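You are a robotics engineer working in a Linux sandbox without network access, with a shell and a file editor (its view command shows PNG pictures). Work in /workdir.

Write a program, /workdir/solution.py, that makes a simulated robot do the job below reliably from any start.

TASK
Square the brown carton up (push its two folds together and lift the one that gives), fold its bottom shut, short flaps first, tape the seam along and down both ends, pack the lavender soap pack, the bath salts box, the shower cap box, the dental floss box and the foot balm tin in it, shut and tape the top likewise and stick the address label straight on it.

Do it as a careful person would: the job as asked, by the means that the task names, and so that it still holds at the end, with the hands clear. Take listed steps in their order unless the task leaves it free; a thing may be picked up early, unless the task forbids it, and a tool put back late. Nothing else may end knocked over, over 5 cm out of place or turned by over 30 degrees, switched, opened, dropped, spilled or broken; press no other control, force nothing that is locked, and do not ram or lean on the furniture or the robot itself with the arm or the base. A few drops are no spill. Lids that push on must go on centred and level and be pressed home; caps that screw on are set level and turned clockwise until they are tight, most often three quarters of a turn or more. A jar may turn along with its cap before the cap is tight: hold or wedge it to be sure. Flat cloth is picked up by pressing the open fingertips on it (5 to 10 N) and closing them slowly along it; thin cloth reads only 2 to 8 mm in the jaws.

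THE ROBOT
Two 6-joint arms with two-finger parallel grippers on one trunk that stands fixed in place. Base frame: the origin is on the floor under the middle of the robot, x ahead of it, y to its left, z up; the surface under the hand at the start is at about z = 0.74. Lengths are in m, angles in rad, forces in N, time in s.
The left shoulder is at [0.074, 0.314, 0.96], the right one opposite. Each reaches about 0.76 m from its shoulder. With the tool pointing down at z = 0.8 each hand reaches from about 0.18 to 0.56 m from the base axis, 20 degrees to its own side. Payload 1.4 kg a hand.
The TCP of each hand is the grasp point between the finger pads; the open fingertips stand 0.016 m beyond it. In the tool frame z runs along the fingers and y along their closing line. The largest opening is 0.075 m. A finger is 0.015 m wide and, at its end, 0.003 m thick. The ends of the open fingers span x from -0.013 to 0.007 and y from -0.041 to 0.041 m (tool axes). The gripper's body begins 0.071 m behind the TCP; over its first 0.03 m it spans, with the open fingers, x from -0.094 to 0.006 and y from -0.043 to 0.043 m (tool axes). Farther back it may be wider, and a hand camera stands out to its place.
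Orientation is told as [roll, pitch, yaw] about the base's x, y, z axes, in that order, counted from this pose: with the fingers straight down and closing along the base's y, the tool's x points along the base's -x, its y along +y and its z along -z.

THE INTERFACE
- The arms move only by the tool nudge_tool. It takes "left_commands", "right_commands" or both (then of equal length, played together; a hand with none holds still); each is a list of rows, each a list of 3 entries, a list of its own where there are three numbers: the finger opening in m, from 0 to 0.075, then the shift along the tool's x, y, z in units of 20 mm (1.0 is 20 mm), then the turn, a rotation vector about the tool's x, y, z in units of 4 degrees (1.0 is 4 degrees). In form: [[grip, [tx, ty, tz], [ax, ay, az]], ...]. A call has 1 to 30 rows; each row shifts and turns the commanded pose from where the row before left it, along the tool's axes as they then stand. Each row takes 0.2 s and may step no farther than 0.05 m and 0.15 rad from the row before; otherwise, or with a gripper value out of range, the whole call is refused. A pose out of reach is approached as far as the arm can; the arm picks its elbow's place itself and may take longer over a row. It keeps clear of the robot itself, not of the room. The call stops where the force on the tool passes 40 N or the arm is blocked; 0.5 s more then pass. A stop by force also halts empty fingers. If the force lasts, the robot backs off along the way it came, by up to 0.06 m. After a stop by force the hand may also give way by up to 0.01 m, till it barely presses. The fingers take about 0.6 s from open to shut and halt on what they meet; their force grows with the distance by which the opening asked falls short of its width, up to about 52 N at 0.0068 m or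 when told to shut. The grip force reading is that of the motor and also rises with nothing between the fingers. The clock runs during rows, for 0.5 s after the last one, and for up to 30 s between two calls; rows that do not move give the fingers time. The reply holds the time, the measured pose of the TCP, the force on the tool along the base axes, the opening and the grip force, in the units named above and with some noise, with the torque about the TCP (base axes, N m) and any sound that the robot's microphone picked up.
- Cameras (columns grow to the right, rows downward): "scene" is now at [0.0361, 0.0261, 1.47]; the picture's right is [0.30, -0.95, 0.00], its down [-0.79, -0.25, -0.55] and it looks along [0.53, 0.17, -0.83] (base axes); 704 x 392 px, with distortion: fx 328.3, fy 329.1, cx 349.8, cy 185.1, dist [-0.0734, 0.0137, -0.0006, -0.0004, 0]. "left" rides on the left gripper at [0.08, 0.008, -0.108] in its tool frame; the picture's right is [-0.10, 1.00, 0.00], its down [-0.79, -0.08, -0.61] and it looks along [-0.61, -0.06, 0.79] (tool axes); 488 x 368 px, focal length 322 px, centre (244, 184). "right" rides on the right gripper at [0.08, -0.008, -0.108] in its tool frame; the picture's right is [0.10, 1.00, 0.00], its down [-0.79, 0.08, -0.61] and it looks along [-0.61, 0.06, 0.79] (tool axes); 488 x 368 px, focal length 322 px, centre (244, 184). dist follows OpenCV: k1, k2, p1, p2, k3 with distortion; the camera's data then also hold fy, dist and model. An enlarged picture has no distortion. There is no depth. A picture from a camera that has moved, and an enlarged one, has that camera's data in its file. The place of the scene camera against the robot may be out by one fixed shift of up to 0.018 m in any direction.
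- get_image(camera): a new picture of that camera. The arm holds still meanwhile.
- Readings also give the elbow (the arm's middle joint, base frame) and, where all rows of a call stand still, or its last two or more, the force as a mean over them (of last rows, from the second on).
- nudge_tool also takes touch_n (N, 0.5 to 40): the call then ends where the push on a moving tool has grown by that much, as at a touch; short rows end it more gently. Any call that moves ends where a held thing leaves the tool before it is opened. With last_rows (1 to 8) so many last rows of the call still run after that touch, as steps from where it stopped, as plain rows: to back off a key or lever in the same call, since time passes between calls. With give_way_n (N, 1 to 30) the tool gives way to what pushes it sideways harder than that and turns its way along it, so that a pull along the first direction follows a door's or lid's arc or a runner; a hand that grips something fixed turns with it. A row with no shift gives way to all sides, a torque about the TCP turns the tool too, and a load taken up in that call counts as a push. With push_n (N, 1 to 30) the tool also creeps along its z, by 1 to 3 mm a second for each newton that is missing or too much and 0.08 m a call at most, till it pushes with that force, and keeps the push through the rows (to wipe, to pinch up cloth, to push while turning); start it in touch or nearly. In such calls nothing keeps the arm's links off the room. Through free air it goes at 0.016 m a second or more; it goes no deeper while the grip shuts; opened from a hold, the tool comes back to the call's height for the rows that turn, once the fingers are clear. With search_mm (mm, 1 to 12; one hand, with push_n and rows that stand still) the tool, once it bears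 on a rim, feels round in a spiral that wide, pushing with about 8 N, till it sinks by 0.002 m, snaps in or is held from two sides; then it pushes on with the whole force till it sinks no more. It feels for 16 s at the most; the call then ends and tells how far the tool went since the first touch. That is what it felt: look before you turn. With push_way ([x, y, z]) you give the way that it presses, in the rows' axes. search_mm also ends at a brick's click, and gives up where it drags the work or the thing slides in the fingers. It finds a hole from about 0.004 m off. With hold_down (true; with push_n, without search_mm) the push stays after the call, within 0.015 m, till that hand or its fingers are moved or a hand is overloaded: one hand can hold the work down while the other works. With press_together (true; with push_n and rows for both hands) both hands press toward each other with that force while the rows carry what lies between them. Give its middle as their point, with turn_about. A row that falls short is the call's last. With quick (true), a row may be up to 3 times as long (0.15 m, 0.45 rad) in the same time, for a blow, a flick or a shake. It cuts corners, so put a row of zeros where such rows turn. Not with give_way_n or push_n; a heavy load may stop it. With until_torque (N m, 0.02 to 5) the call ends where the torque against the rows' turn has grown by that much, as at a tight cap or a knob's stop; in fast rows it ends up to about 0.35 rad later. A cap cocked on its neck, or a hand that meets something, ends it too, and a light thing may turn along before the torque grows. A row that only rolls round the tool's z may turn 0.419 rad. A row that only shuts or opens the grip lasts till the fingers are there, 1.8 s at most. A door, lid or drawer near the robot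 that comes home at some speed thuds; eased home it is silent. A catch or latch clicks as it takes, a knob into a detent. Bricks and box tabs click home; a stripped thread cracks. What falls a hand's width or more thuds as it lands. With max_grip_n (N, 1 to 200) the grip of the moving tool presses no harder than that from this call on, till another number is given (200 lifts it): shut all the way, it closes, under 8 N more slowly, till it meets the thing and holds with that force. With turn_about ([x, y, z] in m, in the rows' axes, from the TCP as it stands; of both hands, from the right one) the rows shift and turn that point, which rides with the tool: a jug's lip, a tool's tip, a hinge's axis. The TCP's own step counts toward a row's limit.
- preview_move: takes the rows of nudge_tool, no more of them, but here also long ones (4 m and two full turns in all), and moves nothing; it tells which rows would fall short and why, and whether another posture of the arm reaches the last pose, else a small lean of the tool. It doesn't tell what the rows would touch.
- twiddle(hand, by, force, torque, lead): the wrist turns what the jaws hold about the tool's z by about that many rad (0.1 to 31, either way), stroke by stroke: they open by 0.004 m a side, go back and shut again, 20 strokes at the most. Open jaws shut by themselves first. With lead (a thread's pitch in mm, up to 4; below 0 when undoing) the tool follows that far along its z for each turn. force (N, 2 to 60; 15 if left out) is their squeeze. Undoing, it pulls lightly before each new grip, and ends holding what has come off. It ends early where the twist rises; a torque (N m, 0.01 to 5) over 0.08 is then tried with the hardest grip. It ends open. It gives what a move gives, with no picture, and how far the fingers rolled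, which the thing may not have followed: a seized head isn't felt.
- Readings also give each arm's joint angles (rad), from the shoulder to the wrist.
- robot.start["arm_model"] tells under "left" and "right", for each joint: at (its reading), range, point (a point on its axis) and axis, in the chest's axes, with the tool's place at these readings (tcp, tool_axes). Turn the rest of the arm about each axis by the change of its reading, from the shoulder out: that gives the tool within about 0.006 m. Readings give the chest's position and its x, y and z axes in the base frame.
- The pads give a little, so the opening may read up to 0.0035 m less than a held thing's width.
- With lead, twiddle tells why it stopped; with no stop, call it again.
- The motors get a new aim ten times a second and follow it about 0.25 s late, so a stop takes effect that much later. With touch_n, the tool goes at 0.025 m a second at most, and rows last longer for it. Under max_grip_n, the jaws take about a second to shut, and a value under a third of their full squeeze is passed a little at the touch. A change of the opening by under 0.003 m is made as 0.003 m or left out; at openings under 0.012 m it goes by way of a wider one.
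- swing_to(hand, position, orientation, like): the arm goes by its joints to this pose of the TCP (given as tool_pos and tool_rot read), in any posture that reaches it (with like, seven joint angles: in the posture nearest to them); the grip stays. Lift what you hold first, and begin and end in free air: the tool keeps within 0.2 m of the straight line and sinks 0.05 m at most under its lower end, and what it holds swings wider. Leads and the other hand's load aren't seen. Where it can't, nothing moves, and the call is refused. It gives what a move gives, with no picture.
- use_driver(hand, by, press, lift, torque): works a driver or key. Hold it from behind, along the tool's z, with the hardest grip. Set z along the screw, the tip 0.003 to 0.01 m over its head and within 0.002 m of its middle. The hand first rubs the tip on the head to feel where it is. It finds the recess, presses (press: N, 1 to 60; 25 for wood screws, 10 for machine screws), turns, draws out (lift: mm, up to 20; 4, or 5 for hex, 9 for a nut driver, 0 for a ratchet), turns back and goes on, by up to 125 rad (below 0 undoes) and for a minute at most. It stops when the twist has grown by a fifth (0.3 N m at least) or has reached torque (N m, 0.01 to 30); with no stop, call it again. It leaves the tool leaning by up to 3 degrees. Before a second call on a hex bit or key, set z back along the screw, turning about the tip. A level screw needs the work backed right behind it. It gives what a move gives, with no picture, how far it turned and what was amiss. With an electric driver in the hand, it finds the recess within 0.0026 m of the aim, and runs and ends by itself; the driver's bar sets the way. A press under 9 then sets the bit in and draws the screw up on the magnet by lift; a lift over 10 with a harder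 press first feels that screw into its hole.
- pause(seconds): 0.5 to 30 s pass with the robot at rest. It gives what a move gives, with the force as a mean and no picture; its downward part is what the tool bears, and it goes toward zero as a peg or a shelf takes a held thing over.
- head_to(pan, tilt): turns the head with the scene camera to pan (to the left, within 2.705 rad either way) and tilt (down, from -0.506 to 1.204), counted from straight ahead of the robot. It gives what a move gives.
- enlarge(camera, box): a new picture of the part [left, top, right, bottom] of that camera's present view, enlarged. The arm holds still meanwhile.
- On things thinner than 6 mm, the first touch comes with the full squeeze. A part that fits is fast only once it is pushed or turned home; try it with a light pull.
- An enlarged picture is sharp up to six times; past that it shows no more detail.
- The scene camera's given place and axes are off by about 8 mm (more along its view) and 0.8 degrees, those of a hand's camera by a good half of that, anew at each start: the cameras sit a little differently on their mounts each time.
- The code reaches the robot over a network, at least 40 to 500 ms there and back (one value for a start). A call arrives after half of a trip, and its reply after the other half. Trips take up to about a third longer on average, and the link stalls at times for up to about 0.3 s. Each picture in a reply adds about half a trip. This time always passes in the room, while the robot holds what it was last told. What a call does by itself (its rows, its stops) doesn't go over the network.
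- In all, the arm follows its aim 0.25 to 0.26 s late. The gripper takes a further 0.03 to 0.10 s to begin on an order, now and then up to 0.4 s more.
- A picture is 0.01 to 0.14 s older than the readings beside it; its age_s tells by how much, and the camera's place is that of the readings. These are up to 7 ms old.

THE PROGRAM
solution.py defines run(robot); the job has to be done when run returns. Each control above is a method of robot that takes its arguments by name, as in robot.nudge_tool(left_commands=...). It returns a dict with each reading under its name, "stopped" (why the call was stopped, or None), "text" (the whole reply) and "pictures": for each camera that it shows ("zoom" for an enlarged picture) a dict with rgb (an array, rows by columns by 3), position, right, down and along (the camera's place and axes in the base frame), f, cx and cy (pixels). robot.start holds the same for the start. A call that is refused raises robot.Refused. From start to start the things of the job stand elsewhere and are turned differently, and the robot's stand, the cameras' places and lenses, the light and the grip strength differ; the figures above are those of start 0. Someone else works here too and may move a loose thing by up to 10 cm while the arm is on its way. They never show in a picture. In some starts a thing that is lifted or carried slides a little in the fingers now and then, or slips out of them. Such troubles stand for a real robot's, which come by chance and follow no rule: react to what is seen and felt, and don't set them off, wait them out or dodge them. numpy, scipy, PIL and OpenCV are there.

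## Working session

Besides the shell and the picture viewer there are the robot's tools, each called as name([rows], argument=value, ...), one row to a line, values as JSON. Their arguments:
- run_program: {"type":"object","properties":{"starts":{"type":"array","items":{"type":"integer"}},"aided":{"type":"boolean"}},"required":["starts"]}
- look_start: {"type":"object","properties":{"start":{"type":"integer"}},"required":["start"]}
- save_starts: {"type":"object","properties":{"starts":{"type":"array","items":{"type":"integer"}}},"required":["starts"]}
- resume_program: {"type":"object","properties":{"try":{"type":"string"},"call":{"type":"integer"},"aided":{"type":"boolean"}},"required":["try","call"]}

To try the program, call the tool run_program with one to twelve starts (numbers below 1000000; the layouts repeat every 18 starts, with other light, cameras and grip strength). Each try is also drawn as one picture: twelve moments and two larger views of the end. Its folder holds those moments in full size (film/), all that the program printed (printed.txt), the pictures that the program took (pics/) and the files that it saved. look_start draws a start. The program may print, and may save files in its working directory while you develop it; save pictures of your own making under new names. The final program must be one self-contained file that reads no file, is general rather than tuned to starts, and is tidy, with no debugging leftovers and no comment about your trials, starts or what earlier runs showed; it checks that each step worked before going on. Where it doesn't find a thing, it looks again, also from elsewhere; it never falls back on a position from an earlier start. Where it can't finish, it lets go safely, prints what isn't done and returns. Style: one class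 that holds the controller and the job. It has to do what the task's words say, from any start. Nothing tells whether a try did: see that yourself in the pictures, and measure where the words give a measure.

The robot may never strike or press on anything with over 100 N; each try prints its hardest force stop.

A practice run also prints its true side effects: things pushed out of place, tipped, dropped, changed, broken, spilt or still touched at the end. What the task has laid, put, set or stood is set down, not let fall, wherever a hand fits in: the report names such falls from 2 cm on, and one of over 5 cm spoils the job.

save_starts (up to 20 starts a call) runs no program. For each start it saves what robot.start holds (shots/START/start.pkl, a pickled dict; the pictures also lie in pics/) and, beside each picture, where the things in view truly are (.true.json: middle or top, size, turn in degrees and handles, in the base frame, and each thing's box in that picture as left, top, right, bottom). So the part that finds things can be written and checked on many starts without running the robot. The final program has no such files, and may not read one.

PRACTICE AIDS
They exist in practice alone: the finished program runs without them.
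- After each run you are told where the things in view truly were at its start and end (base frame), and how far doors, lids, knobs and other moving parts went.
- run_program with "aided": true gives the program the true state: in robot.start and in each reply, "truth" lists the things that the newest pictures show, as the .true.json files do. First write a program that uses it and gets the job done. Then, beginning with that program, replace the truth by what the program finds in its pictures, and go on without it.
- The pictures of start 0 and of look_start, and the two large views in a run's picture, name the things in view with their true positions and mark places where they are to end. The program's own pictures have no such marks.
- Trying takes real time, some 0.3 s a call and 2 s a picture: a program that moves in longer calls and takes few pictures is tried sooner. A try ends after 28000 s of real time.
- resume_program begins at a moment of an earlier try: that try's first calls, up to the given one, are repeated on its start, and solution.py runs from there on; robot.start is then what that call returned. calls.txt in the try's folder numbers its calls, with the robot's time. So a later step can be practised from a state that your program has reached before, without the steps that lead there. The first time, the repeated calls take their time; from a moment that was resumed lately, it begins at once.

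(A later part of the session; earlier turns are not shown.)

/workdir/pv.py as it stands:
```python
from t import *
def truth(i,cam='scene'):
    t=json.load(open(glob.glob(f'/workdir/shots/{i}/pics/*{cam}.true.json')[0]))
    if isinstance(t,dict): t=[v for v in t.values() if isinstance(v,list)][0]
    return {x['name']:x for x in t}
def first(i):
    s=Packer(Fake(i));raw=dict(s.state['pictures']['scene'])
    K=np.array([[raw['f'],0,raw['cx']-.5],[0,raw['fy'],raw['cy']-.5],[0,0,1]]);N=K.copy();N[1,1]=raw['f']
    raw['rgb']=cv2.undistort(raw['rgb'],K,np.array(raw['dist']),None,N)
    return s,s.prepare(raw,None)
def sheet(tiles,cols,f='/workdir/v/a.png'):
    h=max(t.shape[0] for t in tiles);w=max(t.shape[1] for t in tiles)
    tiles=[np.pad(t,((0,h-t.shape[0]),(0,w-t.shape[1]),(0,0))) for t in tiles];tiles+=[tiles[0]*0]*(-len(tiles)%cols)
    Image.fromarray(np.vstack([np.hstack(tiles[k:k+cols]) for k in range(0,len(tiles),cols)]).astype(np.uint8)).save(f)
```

View /workdir/v/a.png

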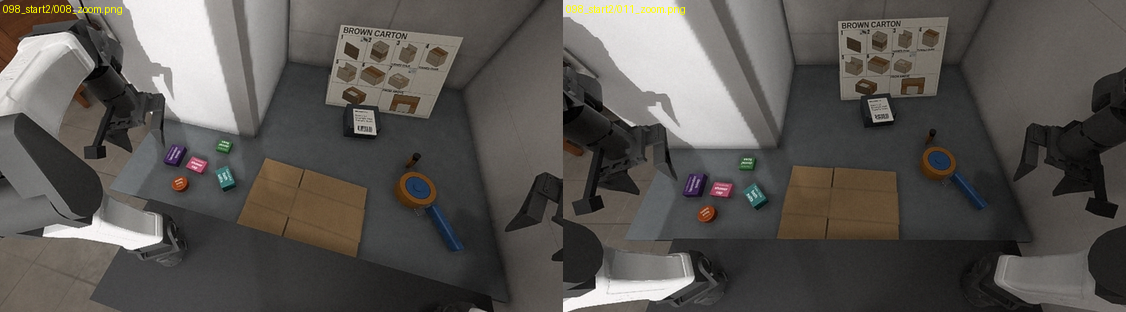

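```bash
cd /workdir && cat src/b_motion.py
```

```text
class Packer:
    """Controls the two arms and does the packing job."""

    def __init__(self, robot):
        self.robot = robot
        self.state = dict(robot.start)
        self.random = np.random.default_rng(0)
        self.room = {'robot': [block((-.2, -.41, .855), (.15, .41, .895)), block((-.1, -.05, .89), (.05, .05, 1.55))],
                     'table': [block((-1, -2, 0), (2, 2, TABLE))]}
        self.table, self.overview, self.rolling = None, None, None
        self.things, self.homes, self.packed, self.sizes, self.weight = {}, {}, {}, dict(GOODS), 1.0
        self.carton, self.shear, self.flaps, self.stands = None, FLAT, np.zeros((2, 4)), []
        self.opening = {hand: self.state[hand + '_grip_width'] for hand in HANDS}
        self.carried, self.held, self.load = (dict.fromkeys(HANDS) for _ in range(3))
        self.errors = {'scene': np.zeros(6), 'left': np.zeros(12), 'right': np.zeros(12)}
        self.mounts = {hand: inv(self.read_pose(hand)) @ camera_pose(self.state['pictures'][hand]) for hand in HANDS}
        self.aim, self.command, self.lead = {}, {}, {hand: np.zeros(6) for hand in HANDS}
        for hand in HANDS:
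            self.restart(hand)

    # ---------------------------------------------------------------- arm control

    def read_pose(self, hand):
        axes = Rotation.from_euler('xyz', self.state[hand + '_tool_rot']).as_matrix() @ DOWN
        return pose(self.state[hand + '_tool_pos'], axes)

    def joint_error(self, hand):
        """How far the links truly stand from what the motors read: fixed offsets and the first joint's play."""
        return self.errors[hand][:6] - vec(0.6 * self.lead[hand][0], 0, 0, 0, 0, 0)

    def joints(self, hand):
        return inverse(hand, self.read_pose(hand))[0] + self.joint_error(hand)

    def tool(self, hand):
        return forward(hand, self.joints(hand))

    def tip(self, hand):
        return apply(self.tool(hand), Z * TIP)

    def aimed(self, hand):
        return forward(hand, self.aim[hand])

    def force(self, hand, point=Z * TIP):
        """The force on a point of the tool, from how far each joint is bent away from its command."""
        q = inverse(hand, self.read_pose(hand))[0]
        points, axes, tcp, R = chain(hand, q)
        bent = q - inverse(hand, self.command[hand])[0] + self.lead[hand] + bend_for(hand, q, self.load[hand])
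        levers = np.cross(axes, tcp + R @ point - points) / (STIFFNESS * FRICTION_LEAD)[:, None]
        return np.linalg.lstsq(levers, bent / FRICTION_LEAD, rcond=None)[0]

    def restart(self, hand):
        """Takes the measured pose as the commanded one, as the robot does after a stop."""
        self.command[hand] = self.read_pose(hand)
        self.aim[hand], self.lead[hand] = self.joints(hand), np.zeros(6)

    def synchronise(self, hand):
        """Tells the robot the commanded pose outright, since rows only add to it. The hand has to be in free air."""
        T = self.command[hand]
        angles = Rotation.from_matrix(T[:3, :3] @ DOWN).as_euler('xyz')
        self.state.update(self.robot.swing_to(hand=hand, position=place(T).tolist(), orientation=angles.tolist(),
                                              like=self.state[hand + '_joint angles']))

    def rows_for(self, hand, steps):
        """Rows for steps of (joint angles, opening, force to push with), with friction and load fed forward."""
        rows = []
        for q, opening, push in steps:
            change = q - self.aim[hand]
            self.lead[hand] = np.clip(self.lead[hand] + 6 * change, -FRICTION_LEAD, FRICTION_LEAD)
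            bend = bend_for(hand, q, push) + bend_for(hand, q, self.load[hand])
            motors = q - self.joint_error(hand) + self.lead[hand] + bend
            goal = forward(hand, np.clip(motors, Q_MIN + 0.01, Q_MAX - 0.01))
            parts = []
            for T in line(self.command[hand], goal, 0.049, 0.148):
                step = inv(self.command[hand]) @ T
                parts.append([float(np.clip(opening, 0, OPEN)), (step[:3, 3] / 0.02).tolist(),
                              (rotvec(step[:3, :3]) / (4 * DEG)).tolist()])
                self.command[hand] = T
            rows.append(parts)
            self.aim[hand], self.opening[hand] = q, opening
        return rows

    def play(self, steps, **options):
        """Plays joint steps for one hand or both together."""
        count = max(map(len, steps.values()))
        parts = {hand: self.rows_for(hand, s + s[-1:] * (count - len(s))) for hand, s in steps.items()}
        self.dcheck()
        rows = {hand: [] for hand in steps}
        for k in range(count):
            longest = max(len(parts[hand][k]) for hand in steps)
            for hand in steps:
                part = parts[hand][k]
                rows[hand] += part + [[part[-1][0], [0, 0, 0], [0, 0, 0]]] * (longest - len(part))
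        for first in range(0, max(map(len, rows.values())), 30):
            commands = {hand + '_commands': r[first:first + 30] for hand, r in rows.items()}
            self.state.update(self.robot.nudge_tool(**commands, **options))
            self.dwatch()
            if self.state['stopped']:
                for hand in HANDS:
                    self.restart(hand)
                raise Trouble(f"the arm was stopped: {self.state['stopped']}")

    def steps(self, hand, poses, opening=None, push=None):
        q, margin = inverse(hand, np.array(poses))
        if margin.min() < -0.15:
            raise Trouble(f'the {hand} hand cannot reach that far')
        pushes = push if np.ndim(push) == 2 else [push] * len(q)
        return [(one, self.opening[hand] if opening is None else opening, push) for one, push in zip(q, pushes)]

    def follow(self, hand, poses, opening=None, push=None, **options):
        self.play({hand: self.steps(hand, poses, opening, push)}, **options)

    def grip(self, hand, opening, **options):
        self.follow(hand, [self.aimed(hand)] * 2, opening, **options)

    def move(self, hand, goal, step=0.02, opening=None, push=None, **options):
        """Moves one hand in a straight line."""
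        self.follow(hand, line(self.aimed(hand), goal, step), opening, push, **options)

    # ---------------------------------------------------------------- way finding

    def clearance(self, hand, q, ignore=(), opening=None, other=True, more=(), held=None):
        """Least distance of the arm at joint angles (..., 6) from the room, from more blocks and from the other arm."""
        centres, radii = arm_balls(hand, q, self.opening[hand] if opening is None else opening,
                                   self.held[hand] if held is None else held)
        centres, least = centres.astype(np.float32), np.full(centres.shape[:-2], 1.0)
        if 'tips' in ignore:
            centres, radii = np.delete(centres, FINGERTIPS, -2), np.delete(radii, FINGERTIPS)
        for name, blocks in {**self.room, 'more': more}.items():
            first = 4 if name == 'robot' else 0
            for obstacle in () if name in ignore else blocks:
                least = np.minimum(least, (block_distance(obstacle, centres[..., first:, :]) - radii[first:]).min(-1))
        least = np.minimum(least, ball_gap(centres[..., 14:, :], radii[14:], centres[..., :8, :], radii[:8]) + 0.01)
        if other is not False:
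            mate = OTHER[hand]
            theirs = arm_balls(mate, self.aim[mate] if other is True else other, self.opening[mate], self.held[mate])
            least = np.minimum(least, ball_gap(centres, radii, *theirs) - 0.01)
        return least

    def rate(self, hand, ways, ignore=('tips',), push=None, **options):
        """How much room each of some ways (..., poses, 4, 4) leaves: to obstacles, and to joint limits (a tenth)."""
        q, margin = inverse(hand, ways)
        room = np.minimum(margin / 10, self.clearance(hand, q, ignore, **options))
        if push is not None:
            q = q + bend_for(hand, q, push)
            limits = np.minimum(q - Q_MIN, Q_MAX - q).min(-1) / 10
            options.update(more=(), held=np.empty((0, 4)))
            room = np.minimum(np.minimum(room, limits), self.clearance(hand, q, set(self.room) - {'robot'}, **options))
        return room.min(-1)

    def free_space(self, points, ignore=()):
        """How far points (..., poses, n, 3) stay from the things on the table."""
        return np.min([block_distance(obstacle, points).min((-1, -2)) for name, blocks in self.room.items()
                       for obstacle in blocks if name != 'table' and name not in ignore], 0)

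    def search(self, rating, ranges, enough=-np.inf):
        """The numbers within their ranges that rate best, and that rate. It tries anew while that is not enough.

        Clouds of random trials move toward their best members and shrink; the worse half is dropped now and then.
        """
        low, high = np.array(ranges, float).T
        best, best_rate = None, -np.inf

        def rated(trials):
            nonlocal best, best_rate
            numbers = low + trials.reshape(-1, len(low)) * (high - low)
            rates = rating(*numbers.T[..., None])
            if rates.max() > best_rate:
                best, best_rate = numbers[rates.argmax()], rates.max()
            return rates.reshape(trials.shape[:-1])

        for _ in range(3):
            trials = self.random.random((3, 192, len(low)))
            middles = np.vstack(trials)[np.argsort(-np.concatenate([rated(part) for part in trials]))[:12], None]
            spreads = np.full(middles.shape, 0.18)
            for k in range(6 + len(low)):
                size = 192 // len(middles)
                trials = np.clip(middles + spreads * self.random.normal(size=(len(middles), size, len(low))), 0, 1)
                rates = rated(trials)
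                elite = np.take_along_axis(trials, np.argsort(-rates)[:, :size // 5, None], 1)
                weights = np.log((size // 5 + 0.5) / np.arange(1, size // 5 + 1))[None]
                weights /= weights.sum()
                spreads = np.sqrt(0.6 * spreads ** 2 + 0.4 * weights @ (elite - middles) ** 2)
                middles = weights @ elite
                if (k + 1) % (2 + len(low) // 6) == 0:
                    kept = np.argsort(-rates.max(1))[:max(len(middles) // 2, 1)]
                    middles, spreads = middles[kept], spreads[kept]
            if best_rate >= enough:
                break
        return best, best_rate

    def demand(self, rate, purpose):
        if rate < -0.006:
            raise Trouble(f'there is no room to {purpose}')

    def plan(self, hand, goal, ignore=(), gap=0.025):
        """A way through joint space that keeps clear of everything (two trees grown toward each other)."""
        start = self.aim[hand]
        ends = np.array([start, goal])
        end_gaps = np.minimum(self.clearance(hand, ends, ignore), gap) - 0.002
        weights = vec(1, 1, 0.8, 0.5, 0.4, 0.3)

        def free(a, b):
            count = int(np.abs((b - a) * weights).max() / 0.02) + 2
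            q = np.linspace(a, b, count)
            away = np.abs((q[:, None] - ends) * weights).max(-1)
            needed = np.minimum((end_gaps + 0.08 * away).min(-1), gap)
            return all((self.clearance(hand, q[i::3], ignore) >= needed[i::3]).all() for i in range(min(3, count)))

        if free(start, goal):
            return [start, goal]
        trees = [([start], [None]), ([goal], [None])]
        low = np.maximum(ends.min(0) - 0.9, Q_MIN + vec(.1, .1, .5, .1, .1, .1))
        high = np.minimum(ends.max(0) + 0.9, Q_MAX - 0.1)

        def nearest(tree, q):
            return int(np.linalg.norm((np.array(tree[0]) - q) * weights, axis=1).argmin())

        def branch(tree, i):
            return [] if i is None else branch(tree, tree[1][i]) + [tree[0][i]]

        for attempt in range(1500):
            tree, mate = trees[attempt % 2], trees[1 - attempt % 2]
            wish = self.random.uniform(low, high)
            i = nearest(tree, wish)
            reach = wish - tree[0][i]
            new = tree[0][i] + reach * min(1, self.random.uniform(0.05, 0.4) / np.linalg.norm(reach * weights))
            if not free(tree[0][i], new):
                continue
            tree[0].append(new)
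            tree[1].append(i)
            j = nearest(mate, new)
            if free(new, mate[0][j]):
                way = branch(tree, len(tree[0]) - 1) + branch(mate, j)[::-1]
                way = way[::-1] if attempt % 2 else way
                for _ in range(25):
                    if len(way) > 2:
                        a, b = sorted(self.random.choice(len(way) - 1, 2, replace=False))
                        p, q = (way[k] + (way[k + 1] - way[k]) * self.random.random() for k in (a, b))
                        if free(p, q):
                            way = way[:a + 1] + [p, q] + way[b + 1:]
                return way
        if gap < 0.005:
            raise Trouble(f'there is no free way for the {hand} arm')
        return self.plan(hand, goal, ignore, gap / 2)

    def travel(self, hand, goal, opening=None, ignore=(), pace=1.0):
        """Takes the hand to a pose through free air."""
        q, margin = inverse(hand, goal)
        if margin < 0:
            raise Trouble(f'the {hand} hand cannot reach that far')
        opening = self.opening[hand] if opening is None else opening
        self.opening[hand] = max(opening, self.opening[hand])
        self.room['carton'] = self.panels()
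        try:
            way = self.plan(hand, q, ignore)
        finally:
            del self.room['carton']
        fine = np.vstack([np.linspace(a, b, 40) for a, b in zip(way, way[1:])])
        _, _, tcp, R = chain(hand, fine)
        rows = np.r_[0, np.cumsum(np.maximum(np.linalg.norm(np.diff(tcp, axis=0), axis=1) / 0.04,
                                             np.linalg.norm(np.diff(R, axis=0), axis=(1, 2)) / 0.18))] / pace
        marks = rows[-1] - np.r_[np.linspace(rows[-1], 1, int(rows[-1]) + 1)[1:], 0.4, 0.1, 0]
        path = np.column_stack([np.interp(marks, rows, column) for column in fine.T])
        self.play({hand: [(one, opening, None) for one in path]})
        if np.abs((self.joints(hand) - q) / FRICTION_LEAD).max() > 9:
            print('?desync', hand, r1(self.joints(hand) - q))
            self.restart(hand)
            self.synchronise(hand)
            raise Trouble(f'the {hand} arm has not followed its command')
        print('~', r1((self.joints(hand) - q) / FRICTION_LEAD, 1), end='') if np.abs((self.joints(hand) - q) / FRICTION_LEAD).max() > 2.5 else 0
```

```bash
cd /workdir && sed -n 60,198p src/c_vision.py; grep -n "ROBOT\b\|^ROBOT\|^PLATE\|^TRUNK" src/a_head.py
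```

```text
        spread is the expected error of x; firsts may tell for each picture where the blocks seem to be in it.
        Gives x and, for each picture, the share of the outline that was found.
        """
        guess, spread = np.array(x, float), np.array(spread, float)
        scaled, shares = np.zeros(len(guess)), [0] * len(pictures)

        def views(x):
            return [{**p, 'pose': cameras(p, x)} for p in pictures] if cameras else pictures

        for reach in reaches:
            x = guess + scaled * spread
            blocks, found = model(x), []
            for k, picture in enumerate(views(x)):
                numbers, points, normals, pixels = outline(picture, firsts[k] if firsts else blocks)
                offsets, good = find_edges(picture, pixels, normals, reach)
                visible = sample(picture['clear'], pixels[:, None] + normals[:, None] * vec(-4, 4)[:, None]).min(1)
                shares[k] = (good & (np.abs(offsets) < 2)).sum() / max((visible > 0.99).sum(), 20)
                found.append([a[good] for a in (numbers, points, normals, pixels + normals * offsets[:, None])])
            width, firsts = 12 if firsts else max(1.0, reach / 4), None

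            def residuals(scaled):
                x = guess + scaled * spread
                frames, parts = np.array([T for T, _ in model(x)]), [scaled]
                for picture, (numbers, points, normals, targets) in zip(views(x), found):
                    world = np.einsum('nij,nj->ni', frames[numbers, :3, :3], points) + frames[numbers, :3, 3]
                    miss = ((project(picture, world) - targets) * normals).sum(1) / width
                    parts.append(0.4 * np.sign(miss) * np.sqrt(np.log1p(miss ** 2)))
                return np.concatenate(parts)

            scaled = least_squares(residuals, scaled, max_nfev=8, diff_step=None).x
        return guess + scaled * spread, shares

    def survey(self, pictures, shift=(0.01, 0.01, 0), turn=(0, 0, 4), shear=0, flaps=0, reaches=(20, 12, 6, 3, 3)):
        """Corrects the carton's place, turn (base axes), shear and flaps, each known to within the given spread.

        Gives for each picture the share of the carton's outline that it shows.
        """
        spread = np.r_[shift, turn, shear, (np.zeros((2, 4)) + flaps).ravel()]
        free, known = spread > 0, np.r_[np.zeros(6), self.shear, self.flaps.ravel()]

        def state(x):
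            full = known.copy()
            full[free] = x
            frame = pose(place(self.carton) + full[:3], from_rotvec(full[3:6] * DEG) @ self.carton[:3, :3])
            return frame, full[6], full[7:].reshape(2, 4)

        def model(x):
            frame, *shape = state(x)
            return placed(frame, carton_panels(*shape))

        x, shares = self.fit_outline(pictures, model, known[free], spread[free], reaches)
        self.carton, self.shear, self.flaps = state(x)
        print('!survey', r1(place(self.carton)), r1([yaw_of(self.carton), self.shear], 1), r1(self.flaps, 1), r1(shares, 100),'front',r1(place(self.carton@wall_frame(self.shear,0)@moved(0,-CARD/2,0))))
        return shares

    def confirm(self):
        """Makes sure that the carton is still where it is thought to be."""
        before = self.carton
        share, = self.survey([self.scene_picture(place(self.carton), 0.24)], (0.006, 0.006, 0), (0, 0, 3))
        if share < 0.55:
            self.carton = before
            raise Trouble('the carton has been moved')

    # ---------------------------------------------------------------- calibration

    def looking(self, hand, point, azimuth, tilt, spin, distance):
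        """The tool pose from which the hand's camera sees a point above the fingers, looking in a given way."""
        camera = pose(point) @ leaning(azimuth, tilt, spin) @ moved(0, 0, TIP - distance) @ spun(X, -14)
        return camera @ inv(self.mounts[hand])

    def viewpoints(self, hand, point, count, tilt=50):
        """Well spread joint angles from which the hand's camera sees a point above the fingers."""
        draw = self.random.uniform((-130, 0, 0, 0.34), (130, tilt, 360, 0.44), (600, 4)).T
        q, margin = inverse(hand, self.looking(hand, point, *draw))
        q = q[margin > 0.15]
        q = q[self.clearance(hand, q, more=self.panels()) > 0.05]
        chosen = [self.aim[hand]]
        while len(chosen) <= min(count, len(q)):
            chosen.append(q[np.linalg.norm((q[:, None] - chosen) * vec(2, 2, 2, 1, 1, 0.6), axis=2).min(1).argmax()])
        return sorted(chosen[1:], key=lambda one: one[5])

    def calibrate(self):
        """Finds the errors of the joints and of the cameras from pictures of the flat carton. Tells whether they agree."""
        middle, panels = place(self.carton), carton_panels(FLAT)
        pictures = [self.scene_picture(middle, 0.24)]
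        for hand in HANDS:
            for q in self.viewpoints(hand, middle, 6):
                self.travel(hand, forward(hand, q))
                pictures.append(self.hand_picture(hand))
            self.park(hand)
        pictures.append(self.scene_picture(middle, 0.24))

        def errors(x):
            return {'scene': x[3:9], 'left': x[9:21], 'right': x[21:33]}

        def model(x):
            return placed(lying(*x[:3]), panels)

        start = np.r_[middle[:2], yaw_of(self.carton), np.concatenate(list(self.errors.values())) * 0]
        firsts = [self.locate('carton', {**picture, 'pose': self.camera_of(picture, errors(start))}) for picture in pictures]
        pictures = [picture for picture, T in zip(pictures, firsts) if T is not None]
        firsts = [model([*T[:2, 3], start[2] + wrap(yaw_of(T) - start[2], 180)]) for T in firsts if T is not None]
        arm = [0.015] * 3 + [0.025] * 3 + [0.004] * 3 + [0.008] * 3
        x, shares = self.fit_outline(pictures, model, start, [0.03, 0.03, 3] + [0.01] * 3 + [0.012] * 3 + arm * 2,
                                     (16, 14, 8, 4, 3), lambda p, x: self.camera_of(p, errors(x)), firsts)
        print('!cal', r1(shares, 100), r1(x[:2]), round(x[2], 1), r1(x[3:]))
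        for hand in HANDS:
            self.aim[hand] = self.aim[hand] + errors(x)[hand][:6] - self.errors[hand][:6]
        self.carton, self.errors = lying(*x[:3]), errors(x)
        self.overview['pose'] = self.camera_of(self.overview)
        agreeing = [picture['hand'] for picture, share in zip(pictures, shares) if share > 0.6]
        return agreeing.count(None) == 2 and min(map(agreeing.count, HANDS)) >= 3

    def park(self, *hands):
        for hand in hands:
            rest = moved(0.25, 0.42 * SIDE[hand], 1.0) @ leaning(25 * SIDE[hand], 5)
            if np.linalg.norm(place(self.aimed(hand)) - place(rest)) > 0.02:
                self.travel(hand, rest)
                self.synchronise(hand)

    def look_over(self, shear=0, flaps=0):
        """Takes both arms out of the view and finds the standing carton anew: near where it was, else anywhere."""
        self.park(*HANDS)
        before, foot = (self.carton, self.shear, self.flaps), flat_pose(*self.carton[:2, 3], 0)
        shape = apply(inv(foot), corners_of(self.panels()))
        for attempt in range(3):
            picture = self.scene_picture(place(self.carton), 0.24 + 0.06 * attempt)
            T = self.locate('carton', picture, shape) if attempt else foot
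            if T is not None:
                self.carton = flat_pose(*T[:2, 3], wrap(yaw_of(T), 180)) @ inv(foot) @ self.carton
                share, = self.survey([picture], (0.012, 0.012, 0), (0, 0, 5), shear,
                                     [np.zeros(4) + flaps, np.zeros(4)], (30, 20, 12, 6, 3, 3))
                self.rep('seen',0)
                if share > 0.7:
                    return
            print('?look again', self.misfit)
            self.carton, self.shear, self.flaps = before
        raise Trouble('the carton does not stand as it should')
```

```bash
cd /workdir && cat ov.py | head -40; cat lg.sh; for s in 0 1 3; do grep -h '^#' runs/098_start$s/log.txt | awk '{printf "%s:%s ", $2, $(NF-1)}'; echo; done; grep -h "MOVED" runs/098_start[013]/log.txt | cut -c1-150 | head -50
```

```text
from pv import *
def state(run,tag):
    d=glob.glob(f'/workdir/runs/{run}*')[0];s=Packer.__new__(Packer);s.__dict__.update(pickle.load(open(f'{d}/{tag}.pkl','rb')));s.dir=d;s.random=np.random.default_rng(0);s.state={};s.__dict__.setdefault("sizes",dict(GOODS));s.__dict__.setdefault("homes",{"gun":s.__dict__.get("gun_home")});return s
def pic(s,name):
    raw=load(glob.glob(f'{s.dir}/pics/{name}*.png')[0]);hand='left' if 'left' in name else 'right' if 'right' in name else None
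    for h in HANDS:
        T=camera_pose(raw)@inv(s.mounts[h]) if h==hand else s.command[h]
        s.state[h+'_tool_pos']=place(T);s.state[h+'_tool_rot']=Rotation.from_matrix(T[:3,:3]@DOWN).as_euler('xyz');s.state.setdefault(h+'_grip_width',.06)
    return s.prepare(raw,hand)
def over(p,blocks=(),points=(),k=1,c=(255,0,0),im=None):
    im=cv2.resize((p['rgb']*(.6+.4*p['clear'][...,None])).astype(np.uint8),None,fx=k,fy=k) if im is None else im
    px=lambda P:((project(p,P)+.5)*k).astype(np.int32)
    for T,h in blocks: cv2.polylines(im,[cv2.convexHull(px(apply(T,CORNERS*h)))],True,c,1)
    for q in px(np.reshape(points,(-1,3))): cv2.circle(im,tuple(map(int,q)),2,c,-1)
    return im
#!/bin/bash
# lg.sh RUN[_startN] [from-step [to-step]] : log
f=$(ls -d /workdir/runs/$1* | head -1)/log.txt; sed -n "/^# ${2:-1} /,/^# ${3:-99} /p" $f | sed 's/0, 0, 0, 0\]/]/; s/ front \[.*//; s/, /,/g; s/  */ /g' | grep -v '^$' | grep -v "${X:-^flap\|^seen}" | cut -c1-${W:-200}
0:t=0 1:t=73 2:t=98 3:t=183 4:t=257 5:t=287 6:t=345 7:t=511 8:t=640 9:t=671 10:t=701 11:t=784 12:t=841 13:t=906 14:t=986 15:t=1044 16:t=1101 17:t=1264 18:t=1305 19:t=1334 
0:t=0 1:t=82 2:t=114 3:t=212 4:t=302 5:t=335 6:t=403 7:t=607 8:t=699 9:t=735 10:t=776 11:t=897 12:t=959 13:t=1000 14:t=1091 15:t=1125 16:t=1189 17:t=1388 18:t=1433 19:t=1465 
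0:t=0 1:t=70 2:t=91 3:t=175 4:t=249 5:t=279 6:t=336 7:t=506 8:t=611 9:t=646 10:t=710 11:t=867 12:t=897 13:t=931 14:t=1007 15:t=1036 16:t=1067 17:t=1235 18:t=1303 19:t=1333 
MOVED brown carton [-4, 1, -1, 1, 3] grip:730 take_flap:1664 crease:1584
MOVED brown carton [4, 1, -8, 0, -3] grip:730 leave_flap:1676 drag:1735
MOVED brown carton [1, 0, -4, 0, -1] grip:730 leave_flap:1676 drag:1735
MOVED blue tape gun [-4, 0, -3, 0, -1] grip:730 take:1906 tape:2059
MOVED brown carton [5, -6, 3, 0, 1] ease_off:1787 stand_on_end:1847 turn_over:1890
MOVED brown carton [1, 0, 1, -11, 1] grip:730 take_flap:1664 stand_upright:1870
MOVED brown carton [1, -3, -1, 8, -1] grip:730 leave_flap:1676 stand_upright:1876
MOVED brown carton [4, 4, 0, -3, 0] leave_flap:1677 stand_upright:1876 turn_over:1892
MOVED brown carton [-3, 3, 0, -41, 2] grip:730 release:1925 let_go:2313
MOVED brown carton [6, -4, 0, 9, 0] take_flap:1663 stand_upright:1870 turn_over:1892
MOVED brown carton [3, -11, 0, -3, 0] grip:730 take_flap:1664 stand_upright:1870
MOVED brown carton [-6, -4, -1, 1, 0] pack:2187
MOVED lavender soap pack [-3, 4, 0, 0, 0] pack:2191
MOVED brown carton [-1, -2, -4, 0, -1] grip:730 leave_flap:1676 drag:1735
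MOVED lavender soap pack [-1, -2, -4, -1, -1] grip:730 leave_flap:1676 drag:1735
MOVED brown carton [31, -2, 0, -5, 0] pack:2187
MOVED lavender soap pack [30, -8, 0, -4, 0] pack:2187
MOVED bath salts box [23, -3, -2, -5, -1] pack:2187
MOVED bath salts box [-4, 4, 0, -3, 0] pack:2191
MOVED shower cap box [-9, 2, 0, -3, 0] pack:2191
MOVED lavender soap pack [4, -7, 11, -2, 31] pack:2187
MOVED lavender soap pack [-12, 15, -11, 2, -31] grip:730 release:1925 pack:2190
MOVED brown carton [-10, 6, 0, 1, 0] pack:2191
MOVED lavender soap pack [-13, 11, 0, 1, 0] pack:2191
MOVED bath salts box [-5, 2, 0, 3, 0] pack:2191
MOVED shower cap box [-1, 6, 0, 3, 0] pack:2191
MOVED dental floss box [-7, 9, 0, 3, 0] pack:2191
MOVED bath salts box [-3, 3, 0, 6, 0] pack:2191
MOVED brown carton [-4, 4, 0, 3, -1] grip:730 take_flap:1664 drag:1730
MOVED lavender soap pack [-4, 5, 1, 2, 1] grip:730 take_flap:1664 drag:1730
MOVED dental floss box [-2, 6, 3, 3, 1] grip:730 take_flap:1664 drag:1730
MOVED brown carton [-1, 7, -1, -2, 0] sweep:1532 fold_short_flaps:1542
MOVED lavender soap pack [-1, 6, -1, -2, 0] sweep:1532 fold_short_flaps:1542
MOVED bath salts box [-4, 6, -1, -2, -1] sweep:1532 fold_short_flaps:1542
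MOVED shower cap box [-5, 3, -1, -2, -1] sweep:1532 fold_short_flaps:1542
MOVED foot balm tin [-3, 4, -1, -2, 0] sweep:1532 fold_short_flaps:1542
MOVED bath salts box [4, -2, 0, -2, 0] crease:1592
MOVED brown carton [5, 0, 0, -1, 0] crease:1597
MOVED shower cap box [3, -6, 0, -2, 0] crease:1597
MOVED dental floss box [1, -5, 0, -3, 0] crease:1597
MOVED foot balm tin [1, -6, 0, -1, 0] crease:1597
MOVED brown carton [-1, 7, 0, -2, 0] grip:730 take_flap:1664 drag:1730
MOVED lavender soap pack [-1, 4, 0, 0, 0] grip:730 take_flap:1664 drag:1730
MOVED bath salts box [-3, 4, 0, -1, 0] grip:730 take_flap:1664 drag:1730
MOVED shower cap box [-6, 5, 0, -2, 0] grip:730 take_flap:1664 drag:1730
MOVED dental floss box [-2, 4, 0, -2, 0] grip:730 take_flap:1664 drag:1730
MOVED foot balm tin [-4, 3, 0, 0, 0] grip:730 take_flap:1664 drag:1730
MOVED bath salts box [-4, 0, -1, 0, -2] grip:730 take_flap:1664 crease:1584
MOVED brown carton [-5, -3, 0, 1, 2] crease:1592
MOVED lavender soap pack [-7, -2, -1, 1, -2] crease:1592
```

```bash
cd /workdir && cat src/e_move.py
```

```text
    # ---------------------------------------------------------------- moving the carton between both hands

    def is_shut(self):
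        return self.flaps[UPPER, ::2].min() > 75

    def hull(self):
        """The block that holds the carton, in the carton's frame."""
        corners = corners_of(carton_panels(self.shear, self.flaps))
        return block(corners.min(0), corners.max(0))

    def standing_room(self, cartons, more=()):
        """The room that the standing carton and its upper flaps have at some poses."""
        middle, half = block((-0.114, -0.079, -0.126), (0.114, 0.079, 0.05))
        flaps = corners_of(placed(cartons, carton_panels(self.shear, self.flaps)[4:8]))
        return np.minimum(self.berth(cartons @ middle, half, more), self.free_space(flaps) - 0.01)

    def best_place(self, rating, ranges, enough, period):
        """The x, y and yaw at which the carton stands best for a step, as near as can be to where it is."""
        near, now = self.carton, yaw_of(self.carton)

        def anywhere(x, y, yaw, *choice):
            carton = flat_pose(x, y, yaw, near[2, 3])
            away = np.hypot(x - near[0, 3], y - near[1, 3]) + 0.002 * np.abs(yaw - now)
            room = self.standing_room(carton, placed(self.homes['gun'], GUN_BLOCKS))
            return np.minimum(rating(carton, *choice), room) - 0.005 * away[:, 0]

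        spot, rate = self.search(anywhere, [(0.28, 0.52), (-0.28, 0.15), (now - period / 2, now + period / 2)] + ranges, enough)
        print('!there', np.round(spot, 3), r1([rate]))
        return spot[:3], rate

    def arrange(self, rating, ranges, enough, period=180):
        """The best numbers for a step, as rating(carton, *numbers) judges. Where need be, the carton is moved first."""
        for attempt in range(5):
            choice, rate = self.search(lambda *choice: rating(self.carton, *choice), ranges, enough)
            print('!here', np.round(choice, 3), r1([rate]))
            if rate >= (-0.006 if self.is_shut() and not self.packed else enough):
                return choice
            spot, better = self.best_place(rating, ranges, enough, period)
            if rate >= max(better - 0.001 - 0.002 * attempt, enough - 0.012):
                return choice
            if self.is_shut():
                self.slide(spot, period, 2 * HINGE[0] + CARD, (0.095, 0.055))
                self.look_over()
            else:
                self.drag(*spot, period)
        raise Trouble('there is no place on the table where the arms can work on the carton')

    def flap_hold(self, wall, along, side, skew):
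        return flap_frame(self.shear, wall, self.flaps[UPPER, wall]) @ flap_grip(along, GRIP_DEPTH, side, skew)

    def glance(self, hand):
        """Corrects the carton's place by a picture from the hand that is about to touch it."""
        before, picture = self.carton, self.hand_picture(hand)
        share, = self.survey([picture], (0.008, 0.008, 0), (0, 0, 2.5), reaches=(40, 30, 20, 12, 6, 3))
        print('!glance', hand, r1(place(inv(before) @ self.carton)), r1([share], 100))
        if share < 0.6:
            self.carton = before

    def take_flap(self, hand, hold):
        """Grips a flap at a hold that is given in the carton's frame."""
        self.travel(hand, self.carton @ hold @ moved(0, 0, -0.05), 0.04)
        self.glance(hand)
        self.follow(hand, self.carton @ hold @ moved(0, 0, vec(-0.046, -0.042, -0.036, -0.028, -0.018, -0.008, 0)))
        self.grip(hand, 0, max_grip_n=200)
        self.check_flap(hand)

    def has_flap(self, hand):
        self.rep('flap',0)
        return 0.001 < self.state[hand + '_grip_width'] < 0.008

    def check_flap(self, hand):
        if not self.has_flap(hand):
            raise Trouble('the flap is not between the fingers')

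    def leave_flap(self, hand, distance=0.048):
        self.grip(hand, 0.024)
        self.move(hand, self.aimed(hand) @ moved(0, 0, -distance), 0.012)

    def dragging_rates(self, cartons, tried=True):
        """The room that each of the grips for dragging has on a way of the carton, as far as they are to be tried."""
        panels = carton_panels(self.shear, self.flaps)[:8]
        rates = np.where(np.broadcast_to(tried, (len(DRAGGERS), len(DRAG_GRIPS))), 0.0, -1)
        for (hand, wall), row in zip(DRAGGERS, rates):
            poses, some = cartons @ self.flap_hold(wall, *DRAG_GRIPS.T[..., None]), row == 0
            row[some] = np.minimum(inverse(hand, poses[some])[1].min(-1), 0)
            if (some := row == 0).any():
                others = placed(cartons, panels[4:4 + wall] + panels[5 + wall:])
                row[some] = np.minimum(self.rate(hand, poses[some], (), opening=0.03, other=False, more=others),
                                       self.rate(hand, poses[some, -1:] @ moved(0, 0, -0.05), (), opening=0.036, other=False))
        return np.minimum(rates, 0.008) - 0.003 * np.abs(DRAG_GRIPS[:, 0])

    def plan_dragging(self, x, y, yaw, period):
        """The first leg and its grip, on the shortest way over some random stops to near a place and turn."""
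        height = self.carton[2, 3]
        goals = vec(x, y, yaw + period * np.arange(60)) + np.linspace(0, (0.03, 0.04, 12), 60) * self.random.normal(size=(60, 3))
        stops = np.vstack([goals, self.random.uniform((0.3, -0.28, 0), (0.54, 0.15, 360), (900, 3))])
        stops = stops[self.standing_room(flat_pose(*stops.T[..., None], height)) > -0.004][:260]
        stops = np.vstack([(*self.carton[:2, 3], yaw_of(self.carton)), stops])
        rates = np.array([self.dragging_rates(flat_pose(*stop, height)[None]) for stop in stops], np.float32)
        rooms = np.array([np.minimum(one, rates).max((1, 2)) for one in rates])
        legs, grips = wrap(stops - stops[:, None]), {}
        misses = np.hypot(*(stops[:, :2] - (x, y)).T) + 0.002 * np.abs(wrap(stops[:, 2] - yaw, period))

        def way(a, b, count):
            return flat_pose(*(stops[a] + np.linspace(0, legs[a, b], count)).T, height)

        for _ in range(400):
            costs = 1 + np.linalg.norm(legs * (2, 2, 0.002), axis=2) + 300 * np.maximum(0.006 - rooms, 0)
            totals, before = dijkstra(costs, indices=0, return_predecessors=True)
            path = [1 + (totals + 40 * misses)[1:].argmin()]
            while path[0]:
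                path.insert(0, before[path[0]])
            unchecked = [leg for leg in zip(path, path[1:]) if leg not in grips]
            if not unchecked:
                break
            for a, b in unchecked:
                cartons, both = way(a, b, 8)[1:], np.minimum(rates[a], rates[b])
                grips[a, b] = np.minimum(self.dragging_rates(cartons, both > -0.006), both)
                rooms[a, b] = min(grips[a, b].max(), self.standing_room(cartons) + 0.008)
        self.demand(rooms[0, path[1]], 'move the carton')
        dragger, grip = divmod(grips[0, path[1]].argmax(), len(DRAG_GRIPS))
        print('!drag', _, r1(rooms[path[:-1], path[1:]]), *DRAGGERS[dragger], np.round(DRAG_GRIPS[grip], 2), *[r1(stops[k] * (1, 1, .001)) for k in path[1:]], r1([misses[path[-1]]]))
        return way(0, path[1], max(14, int(abs(legs[0, path[1], 2]) / 5))), *DRAGGERS[dragger], DRAG_GRIPS[grip]

    def drag(self, *goal):
        """Takes the carton by a long flap and slides it toward a place and turn."""
        cartons, hand, wall, grip = self.plan_dragging(*goal)
        hold = self.flap_hold(wall, *grip)
        self.park(OTHER[hand])
        self.take_flap(hand, hold)
        cartons = pose(np.linspace(place(self.carton - cartons[0]), 0, len(cartons))) @ cartons
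        self.follow(hand, raised(cartons, 0.005) @ hold, push=0.5 * self.weight * Z)
        self.carton = cartons[-1]
        self.move(hand, raised(self.carton, -0.001) @ hold)
        self.leave_flap(hand)
        self.look_over(3, (4, 0, 4, 0))

    def berth(self, T, half, more=()):
        """The room that a block has on its way (..., poses, 4, 4), less a margin: to the things and the table's edge."""
        points = rim_of(T, half)
        small = corners_of([part for name in THINGS for part in self.room.get(name, ())] + list(more))
        gap = np.minimum(self.free_space(points), block_distance((T, half), small).min((-1, -2)))
        return np.minimum(gap - 0.012, self.on_table(points).min((-1, -2)) + 0.01)

    def tipped(self, start, way, counts, end_x, end_y, turn):
        """The carton's poses through a quarter turn about its short axis, close over the table."""
        (middle, half), x, y = self.hull(), start[..., 0, 3], start[..., 1, 3]
        keys = [(x, y, 0, 0, 0)] * 2 + [((x + end_x) / 2, (y + end_y) / 2, turn / 2, 45, 0.012), (end_x, end_y, turn, 90, 0)]
        x, y, yaw, roll, lift = glide(keys, counts)
        carton = flat_pose(x, y, yaw) @ pose(R=start[..., :3, :3]) @ spun(Y, way * roll)
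        return raised(carton, TABLE + lift - corners_of([(carton @ middle, half)])[..., 2].min(-1))

    def tipping_rate(self, hand, hold, cartons, other=False):
        """The room for a hand that tips the carton. Where given, the other hand's joints count at the start."""
        (middle, half), poses = self.hull(), cartons @ hold
        ends = poses[:, ::4] @ moved(0, 0, -0.05)
        rooms = [self.rate(hand, poses, (), opening=0.004, other=False, more=placed(cartons, carton_panels(90.0)[:4])),
                 self.rate(hand, ends, (), opening=0.036, other=False),
                 self.berth(cartons[:, 1:] @ middle, half) - 0.005]
        if other is not False:
            rooms.append(self.rate(hand, joined(poses[:, :1], poses[:, :1], ends[:, :1]), (), opening=0.036, other=other))
        return np.min(rooms, 0)

    def upright_rate(self, hand, wall, start, way, mate, along, side, skew, *end):
        """How well a hand takes the carton, which stands on its end, over from its mate's pose and tips it upright."""
        cartons, mates = self.tipped(start, way, (1, 2, 2), *end), mate @ moved(0, 0, vec(0, -0.06, 0))
        room = self.tipping_rate(hand, self.flap_hold(wall, along, side, skew), cartons, inverse(OTHER[hand], mates)[0])
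        return np.minimum(room, 0.012) + 0.1 * self.packing_rate(cartons[:, -1:])

    def tip_over(self, hand, hold, way, end):
        """Turns the carton, which a hand holds by a flap, through a quarter turn and sets it down."""
        cartons = self.tipped(self.carton, way, (1, 9, 9), *end)
        self.stands = [cartons[-1], self.carton]
        self.load[hand] = np.r_[self.weight * 0.7 * Z, place(inv(hold))]
        self.follow(hand, raised(cartons, 0.003) @ hold)
        self.load[hand], self.carton = None, cartons[-1]
        self.move(hand, raised(self.carton, -0.001) @ hold, 0.002)
        self.check_flap(hand)

    def press_on(self, hand, hold):
        self.move(hand, hold, 0.008)
        self.follow(hand, [hold] * 3, push=np.outer(vec(0.3, 0.7, 1), -HOLD_DOWN * Z))

    def ease_off(self, hand):
        """Ends a push and draws the fingers off along their own length, so that the card does not come along."""
        hold = self.aimed(hand)
        self.follow(hand, [hold, hold] + list(hold @ moved(0, 0, vec(-0.005, -0.011, -0.018))) + [lifted(hold)])

    def hold_down(self, hand, mates):
        """Presses a hand on the taped top, clear of the other hand's poses."""
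        top = self.carton @ spun(X, 180) @ moved(0, 0, HINGE[0] + CARD / 2)
        mate, near = inverse(OTHER[hand], mates)[0], apply(inv(top), place(mates[-1]))

        def rating(x, y, azimuth, tilt, spin):
            hold = pressing(top, x, y, azimuth, tilt, spin)
            room = self.rate(hand, joined(hold, hold, lifted(hold)), push=-HOLD_DOWN * Z, opening=HOLD_OPENING, other=mate,
                             more=self.panels()[:4])
            return np.minimum(room, 0.015) - (5e-5 * tilt + 0.02 * np.abs(x - near[0] / 2) + 0.1 * np.abs(y - 0.7 * near[1]))[:, 0]

        choice, rate = self.search(rating, [(-0.08, 0.08), (-0.055, 0.055), (-180, 180), (0, 55), (-180, 180)], 0.005)
        print('!hold', np.round(choice, 2), r1([rate]))
        self.demand(rate + 0.01, 'hold the carton down')
        self.travel(hand, lifted(pressing(top, *choice)), HOLD_OPENING)
        self.press_on(hand, pressing(top, *choice))

    def corner_rate(self, hand, carton, wall, end):
        """The room for a hand that comes to the end of a lower long flap. The carton's z points down."""
        poses = carton @ moved(end * (1 - wall) * vec(0, 0.045), 0, 0) @ corner_grip(wall, end, 0.03, 50)
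        return self.rate(hand, poses, ('table',), other=False)

    def plan_turning(self):
        """The hand, the wall, the corner and the numbers with which the carton is best stood on an end wall."""
        def best(hand, wall, end, next_wall):
            def rating(height, tilt, *choice):
                hold, way = corner_grip(wall, end, height, tilt), end * (1 - wall)
                cartons = self.tipped(self.carton, way, (1, 2, 2), *choice[:3])
                entry = self.carton @ moved(0.045 * way, 0, 0) @ hold
                return np.min([self.tipping_rate(hand, hold, cartons) + 0.004, self.rate(hand, entry, other=False),
                               self.upright_rate(OTHER[hand], next_wall, cartons[:, -1:], way, cartons[:, -1:] @ hold,
                                                 *choice[3:])], 0)

            choice, rate = self.search(rating, [(0.022, 0.033), (46, 58)] + TIPPING_RANGES[3:] + TIPPING_RANGES, 0.004)
            return rate, hand, wall, end, choice

        options = [best(hand, wall, end, next_wall) for hand in HANDS for wall in (FRONT, BACK) for end in (-1, 1)
                   if self.corner_rate(hand, self.carton, wall, end) > -0.015
                   for next_wall in (FRONT, BACK)]
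        return max(options, key=lambda option: option[0], default=[-1, 'left', 0, 0, 0])

    def stand_on_end(self):
        """One hand holds the carton down; the other reaches in at a lower long flap's end, tips it by that and keeps hold."""
        rate, hand, wall, end, choice = self.plan_turning()
        print('!end', r1([rate]), hand, wall, end, np.round(choice, 2))
        self.demand(rate, 'turn the carton over')
        hold, outward = corner_grip(wall, end, *choice[:2]), (self.carton @ wall_frame(90.0, wall))[:3, 0] * end
        gaps, mate = np.linspace(0.045, 0, 10), OTHER[hand]
        entry, pushes = pose(np.outer(gaps, outward)), np.outer(np.clip(1 - gaps / 0.025, 0, 1), -3.5 * outward)
        self.travel(hand, entry[0] @ self.carton @ hold, 0.028)
        self.hold_down(mate, entry[[0, -1, -1]] @ self.carton @ hold)
        self.glance(hand)
        self.play({hand: self.steps(hand, entry @ self.carton @ hold, push=pushes),
                   mate: self.steps(mate, [self.aimed(mate)] * len(gaps), push=-pushes - HOLD_DOWN * Z)})
        self.follow(hand, [self.aimed(hand)] * 2, 0, push=pushes[-1], max_grip_n=200)
        self.play({hand: self.steps(hand, [self.aimed(hand)]), mate: self.steps(mate, [self.aimed(mate)], push=-HOLD_DOWN * Z)})
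        if not self.has_flap(hand):
            self.follow(hand, entry[::-1] @ self.aimed(hand), 0.012)
        self.ease_off(mate)
        self.park(mate)
        self.check_flap(hand)
        self.tip_over(hand, hold, end * (1 - wall), choice[2:5])
        return hand

    def stand_upright(self, holder):
        """Takes the carton, which stands on its end, over from the hand that may still hold it, and tips it upright."""
        way = np.sign(self.carton[2, 0])

        def best(hand, wall):
            choice, rate = self.search(lambda *choice: self.upright_rate(hand, wall, self.carton, way, self.aimed(OTHER[hand]), *choice),
                                       TIPPING_RANGES, 0.004)
            return rate, hand, wall, choice

        for attempt in range(4):
            self.survey([self.scene_picture(place(self.carton), 0.24)], (0.012, 0.012, 0), (1, 1, 5), 0, [[3, 8] * 2, [0] * 4],
                        (30, 20, 12, 6, 3, 3))
            options = [best(hand, wall) for hand in HANDS if hand != holder for wall in (FRONT, BACK)]
            rate, hand, wall, choice = max(options, key=lambda option: option[0])
            print('!upright', r1([rate]), hand, wall, np.round(choice, 2))
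            hold = self.flap_hold(wall, *choice[:3])
            with suppress(Trouble):
                self.take_flap(hand, hold)
                break
            print('?handover')
            self.leave_flap(hand)
            self.park(hand)
        if holder:
            self.leave_flap(holder, 0.07)
            self.park(holder)
        self.check_flap(hand)
        self.tip_over(hand, hold, way, choice[3:])
        self.leave_flap(hand)

    def turn_over(self):
        """Turns the carton onto its taped bottom in two quarter turns, from however it stands by now."""
        if self.is_shut():
            self.carton, self.shear, self.flaps = self.carton @ spun(Y, 180), 90.0, np.array([[0.0] * 4, [90.0] * 4])
        for self.carton in self.stands:
            with suppress(Trouble):
                self.look_over()
                break
        holder = self.stand_on_end() if self.carton[2, 2] < -0.5 else None
        if self.carton[2, 2] < 0.5:
            self.stand_upright(holder)
        self.carton = flat_pose(*self.carton[:2, 3], yaw_of(self.carton), TABLE + HINGE[0] + CARD / 2)
        self.look_over(0, 6)
```

```bash
cd /workdir && W=170 X='^seen\|^\[ \|^flap' ./lg.sh 098_start0 7 8; W=170 X='^seen\|^\[ \|^flap' ./lg.sh 098_start3 7 8 | grep -v survey
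```

```text
# 7 turning the carton over t=511 cpu=42
!end [6] right 2 1 [ 0.03 49.04 0.43 -0.15 -80.01 -0.06 0.36 42.63 0.45 -0.01 -38.93]
!cmdgap [229,158,4] travel 881
~ [0,-3,-2,2,0,8]!hold [ -0.06 -0.05 -31.18 16.43 104.68] [14]
!cmdgap [100,280,4] travel 881
!cmdgap [86,403,4] press_on 1781
!cmdgap [59,322,4] press_on 1782
!survey [487,-78,866] [-33,90] [0,0,0,0,90,90,90,90] [103]
!glance right [0,3,0] [103]
MOVED brown carton [5,-6,3,0,1] ease_off:1787 stand_on_end:1847 turn_over:1890
!survey [417,-156,854] [12,90] [0,0,-1,0,90,90,90,90] [99]
!upright [13] left 2 [ -0.04 -0.71 -15.8 0.42 -0.06 -18.49]
~ [0,0,-1,2,1,-3]!survey [418,-154,854] [13,90] [0,0,-1,0,90,90,90,90] [30]
!glance left [0,0,2] [30]
MOVED brown carton [1,0,1,-11,1] grip:730 take_flap:1664 stand_upright:1870
MOVED brown carton [1,-3,-1,8,-1] grip:730 leave_flap:1676 stand_upright:1876
MOVED brown carton [4,4,0,-3,0] leave_flap:1677 stand_upright:1876 turn_over:1892
?desync right [-88,-60,59,-11,-68,-49]
? step 7 the right arm has not followed its command turn_over:1892 stand_upright:1877 park:1241 travel:886
MOVED brown carton [-3,3,0,-41,2] grip:730 release:1925 let_go:2313
!survey [417,-154,854] [13,94] [0,0,-1,12,90,90,90,90] [98]
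!survey [417,-154,854] [-113,94] [0,0,-1,12,90,90,90,90] [98]
!survey [417,-154,854] [-20,94] [0,0,-2,12,90,90,90,90] [98]
!upright [13] left 2 [ -0.08 -0.37 -43.15 0.43 -0.07 -22.01]
!survey [418,-150,854] [-21,94] [0,0,-2,12,90,90,90,90] [70]
!glance left [0,1,4] [70]
MOVED brown carton [6,-4,0,9,0] take_flap:1663 stand_upright:1870 turn_over:1892
MOVED brown carton [3,-11,0,-3,0] grip:730 take_flap:1664 stand_upright:1870
?handover
!survey [423,-177,854] [-19,94] [-1,0,-1,12,90,90,90,90] [96]
!upright [13] left 2 [ -0.07 0.86 35.83 0.43 -0.08 -30.85]
!survey [422,-176,854] [-20,94] [-1,0,-1,12,90,90,90,90] [95]
!glance left [0,1,1] [95]
!survey [419,-87,792] [40,94] [1,0,-4,10,90,90,90,90] [92]
# 8 packing the lavender soap pack t=640 cpu=72
# 7 turning the carton over t=506 cpu=43
!end [6] right 2 -1 [ 0.03 49.02 0.37 -0.27 -62.61 -0.02 -0.77 -35.96 0.44 0.01 -44.23]
!hold [ 0.01 -0.06 176.14 24.89 48.38] [13]
!glance right [-2,-3,0] [91]
!cmdgap [1,288,119] stand_on_end 1841
!cmdgap [1,288,119] stand_on_end 1843
MOVED brown carton [-1,-6,1,-1,0] ease_off:1787 stand_on_end:1847 turn_over:1890
!upright [13] left 0 [ -0.08 -0.85 -40.52 0.46 -0.01 -41.79]
!glance left [0,2,-17] [57]
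MOVED brown carton [11,-27,0,-1,0] take_flap:1663 stand_upright:1870 turn_over:1892
MOVED brown carton [6,-2,-3,-11,-1] grip:730 take_flap:1664 stand_upright:1870
?handover
MOVED brown carton [-7,17,-1,1,0] leave_flap:1677 stand_upright:1873 turn_over:1892
!upright [13] left 0 [ -0.07 -1. -37.32 0.43 -0.04 -44.32]
!glance left [0,4,-9] [67]
MOVED brown carton [16,-31,0,-3,-1] take_flap:1663 stand_upright:1870 turn_over:1892
MOVED brown carton [1,-2,1,-5,0] grip:730 take_flap:1664 stand_upright:1870
MOVED brown carton [-15,-4,-1,7,0] leave_flap:1677 stand_upright:1876 turn_over:1892
~ [-4,-4,9,-8,-3,-5]flap l[-70,-78,97]F[-1,0,-1]w2.3 r[150,-142,-121]F[-3,0,-1]w23.4 C[314,-319,854]y-16t87 LTF=5.4 
MOVED brown carton [-7,3,0,3,4] leave_flap:1677 stand_upright:1880 turn_over:1892
MOVED blue tape gun [2,-4,-2,0,-1] travel:881 park:1241 look_over:1246
# 8 packing the lavender soap pack t=611 cpu=67
```

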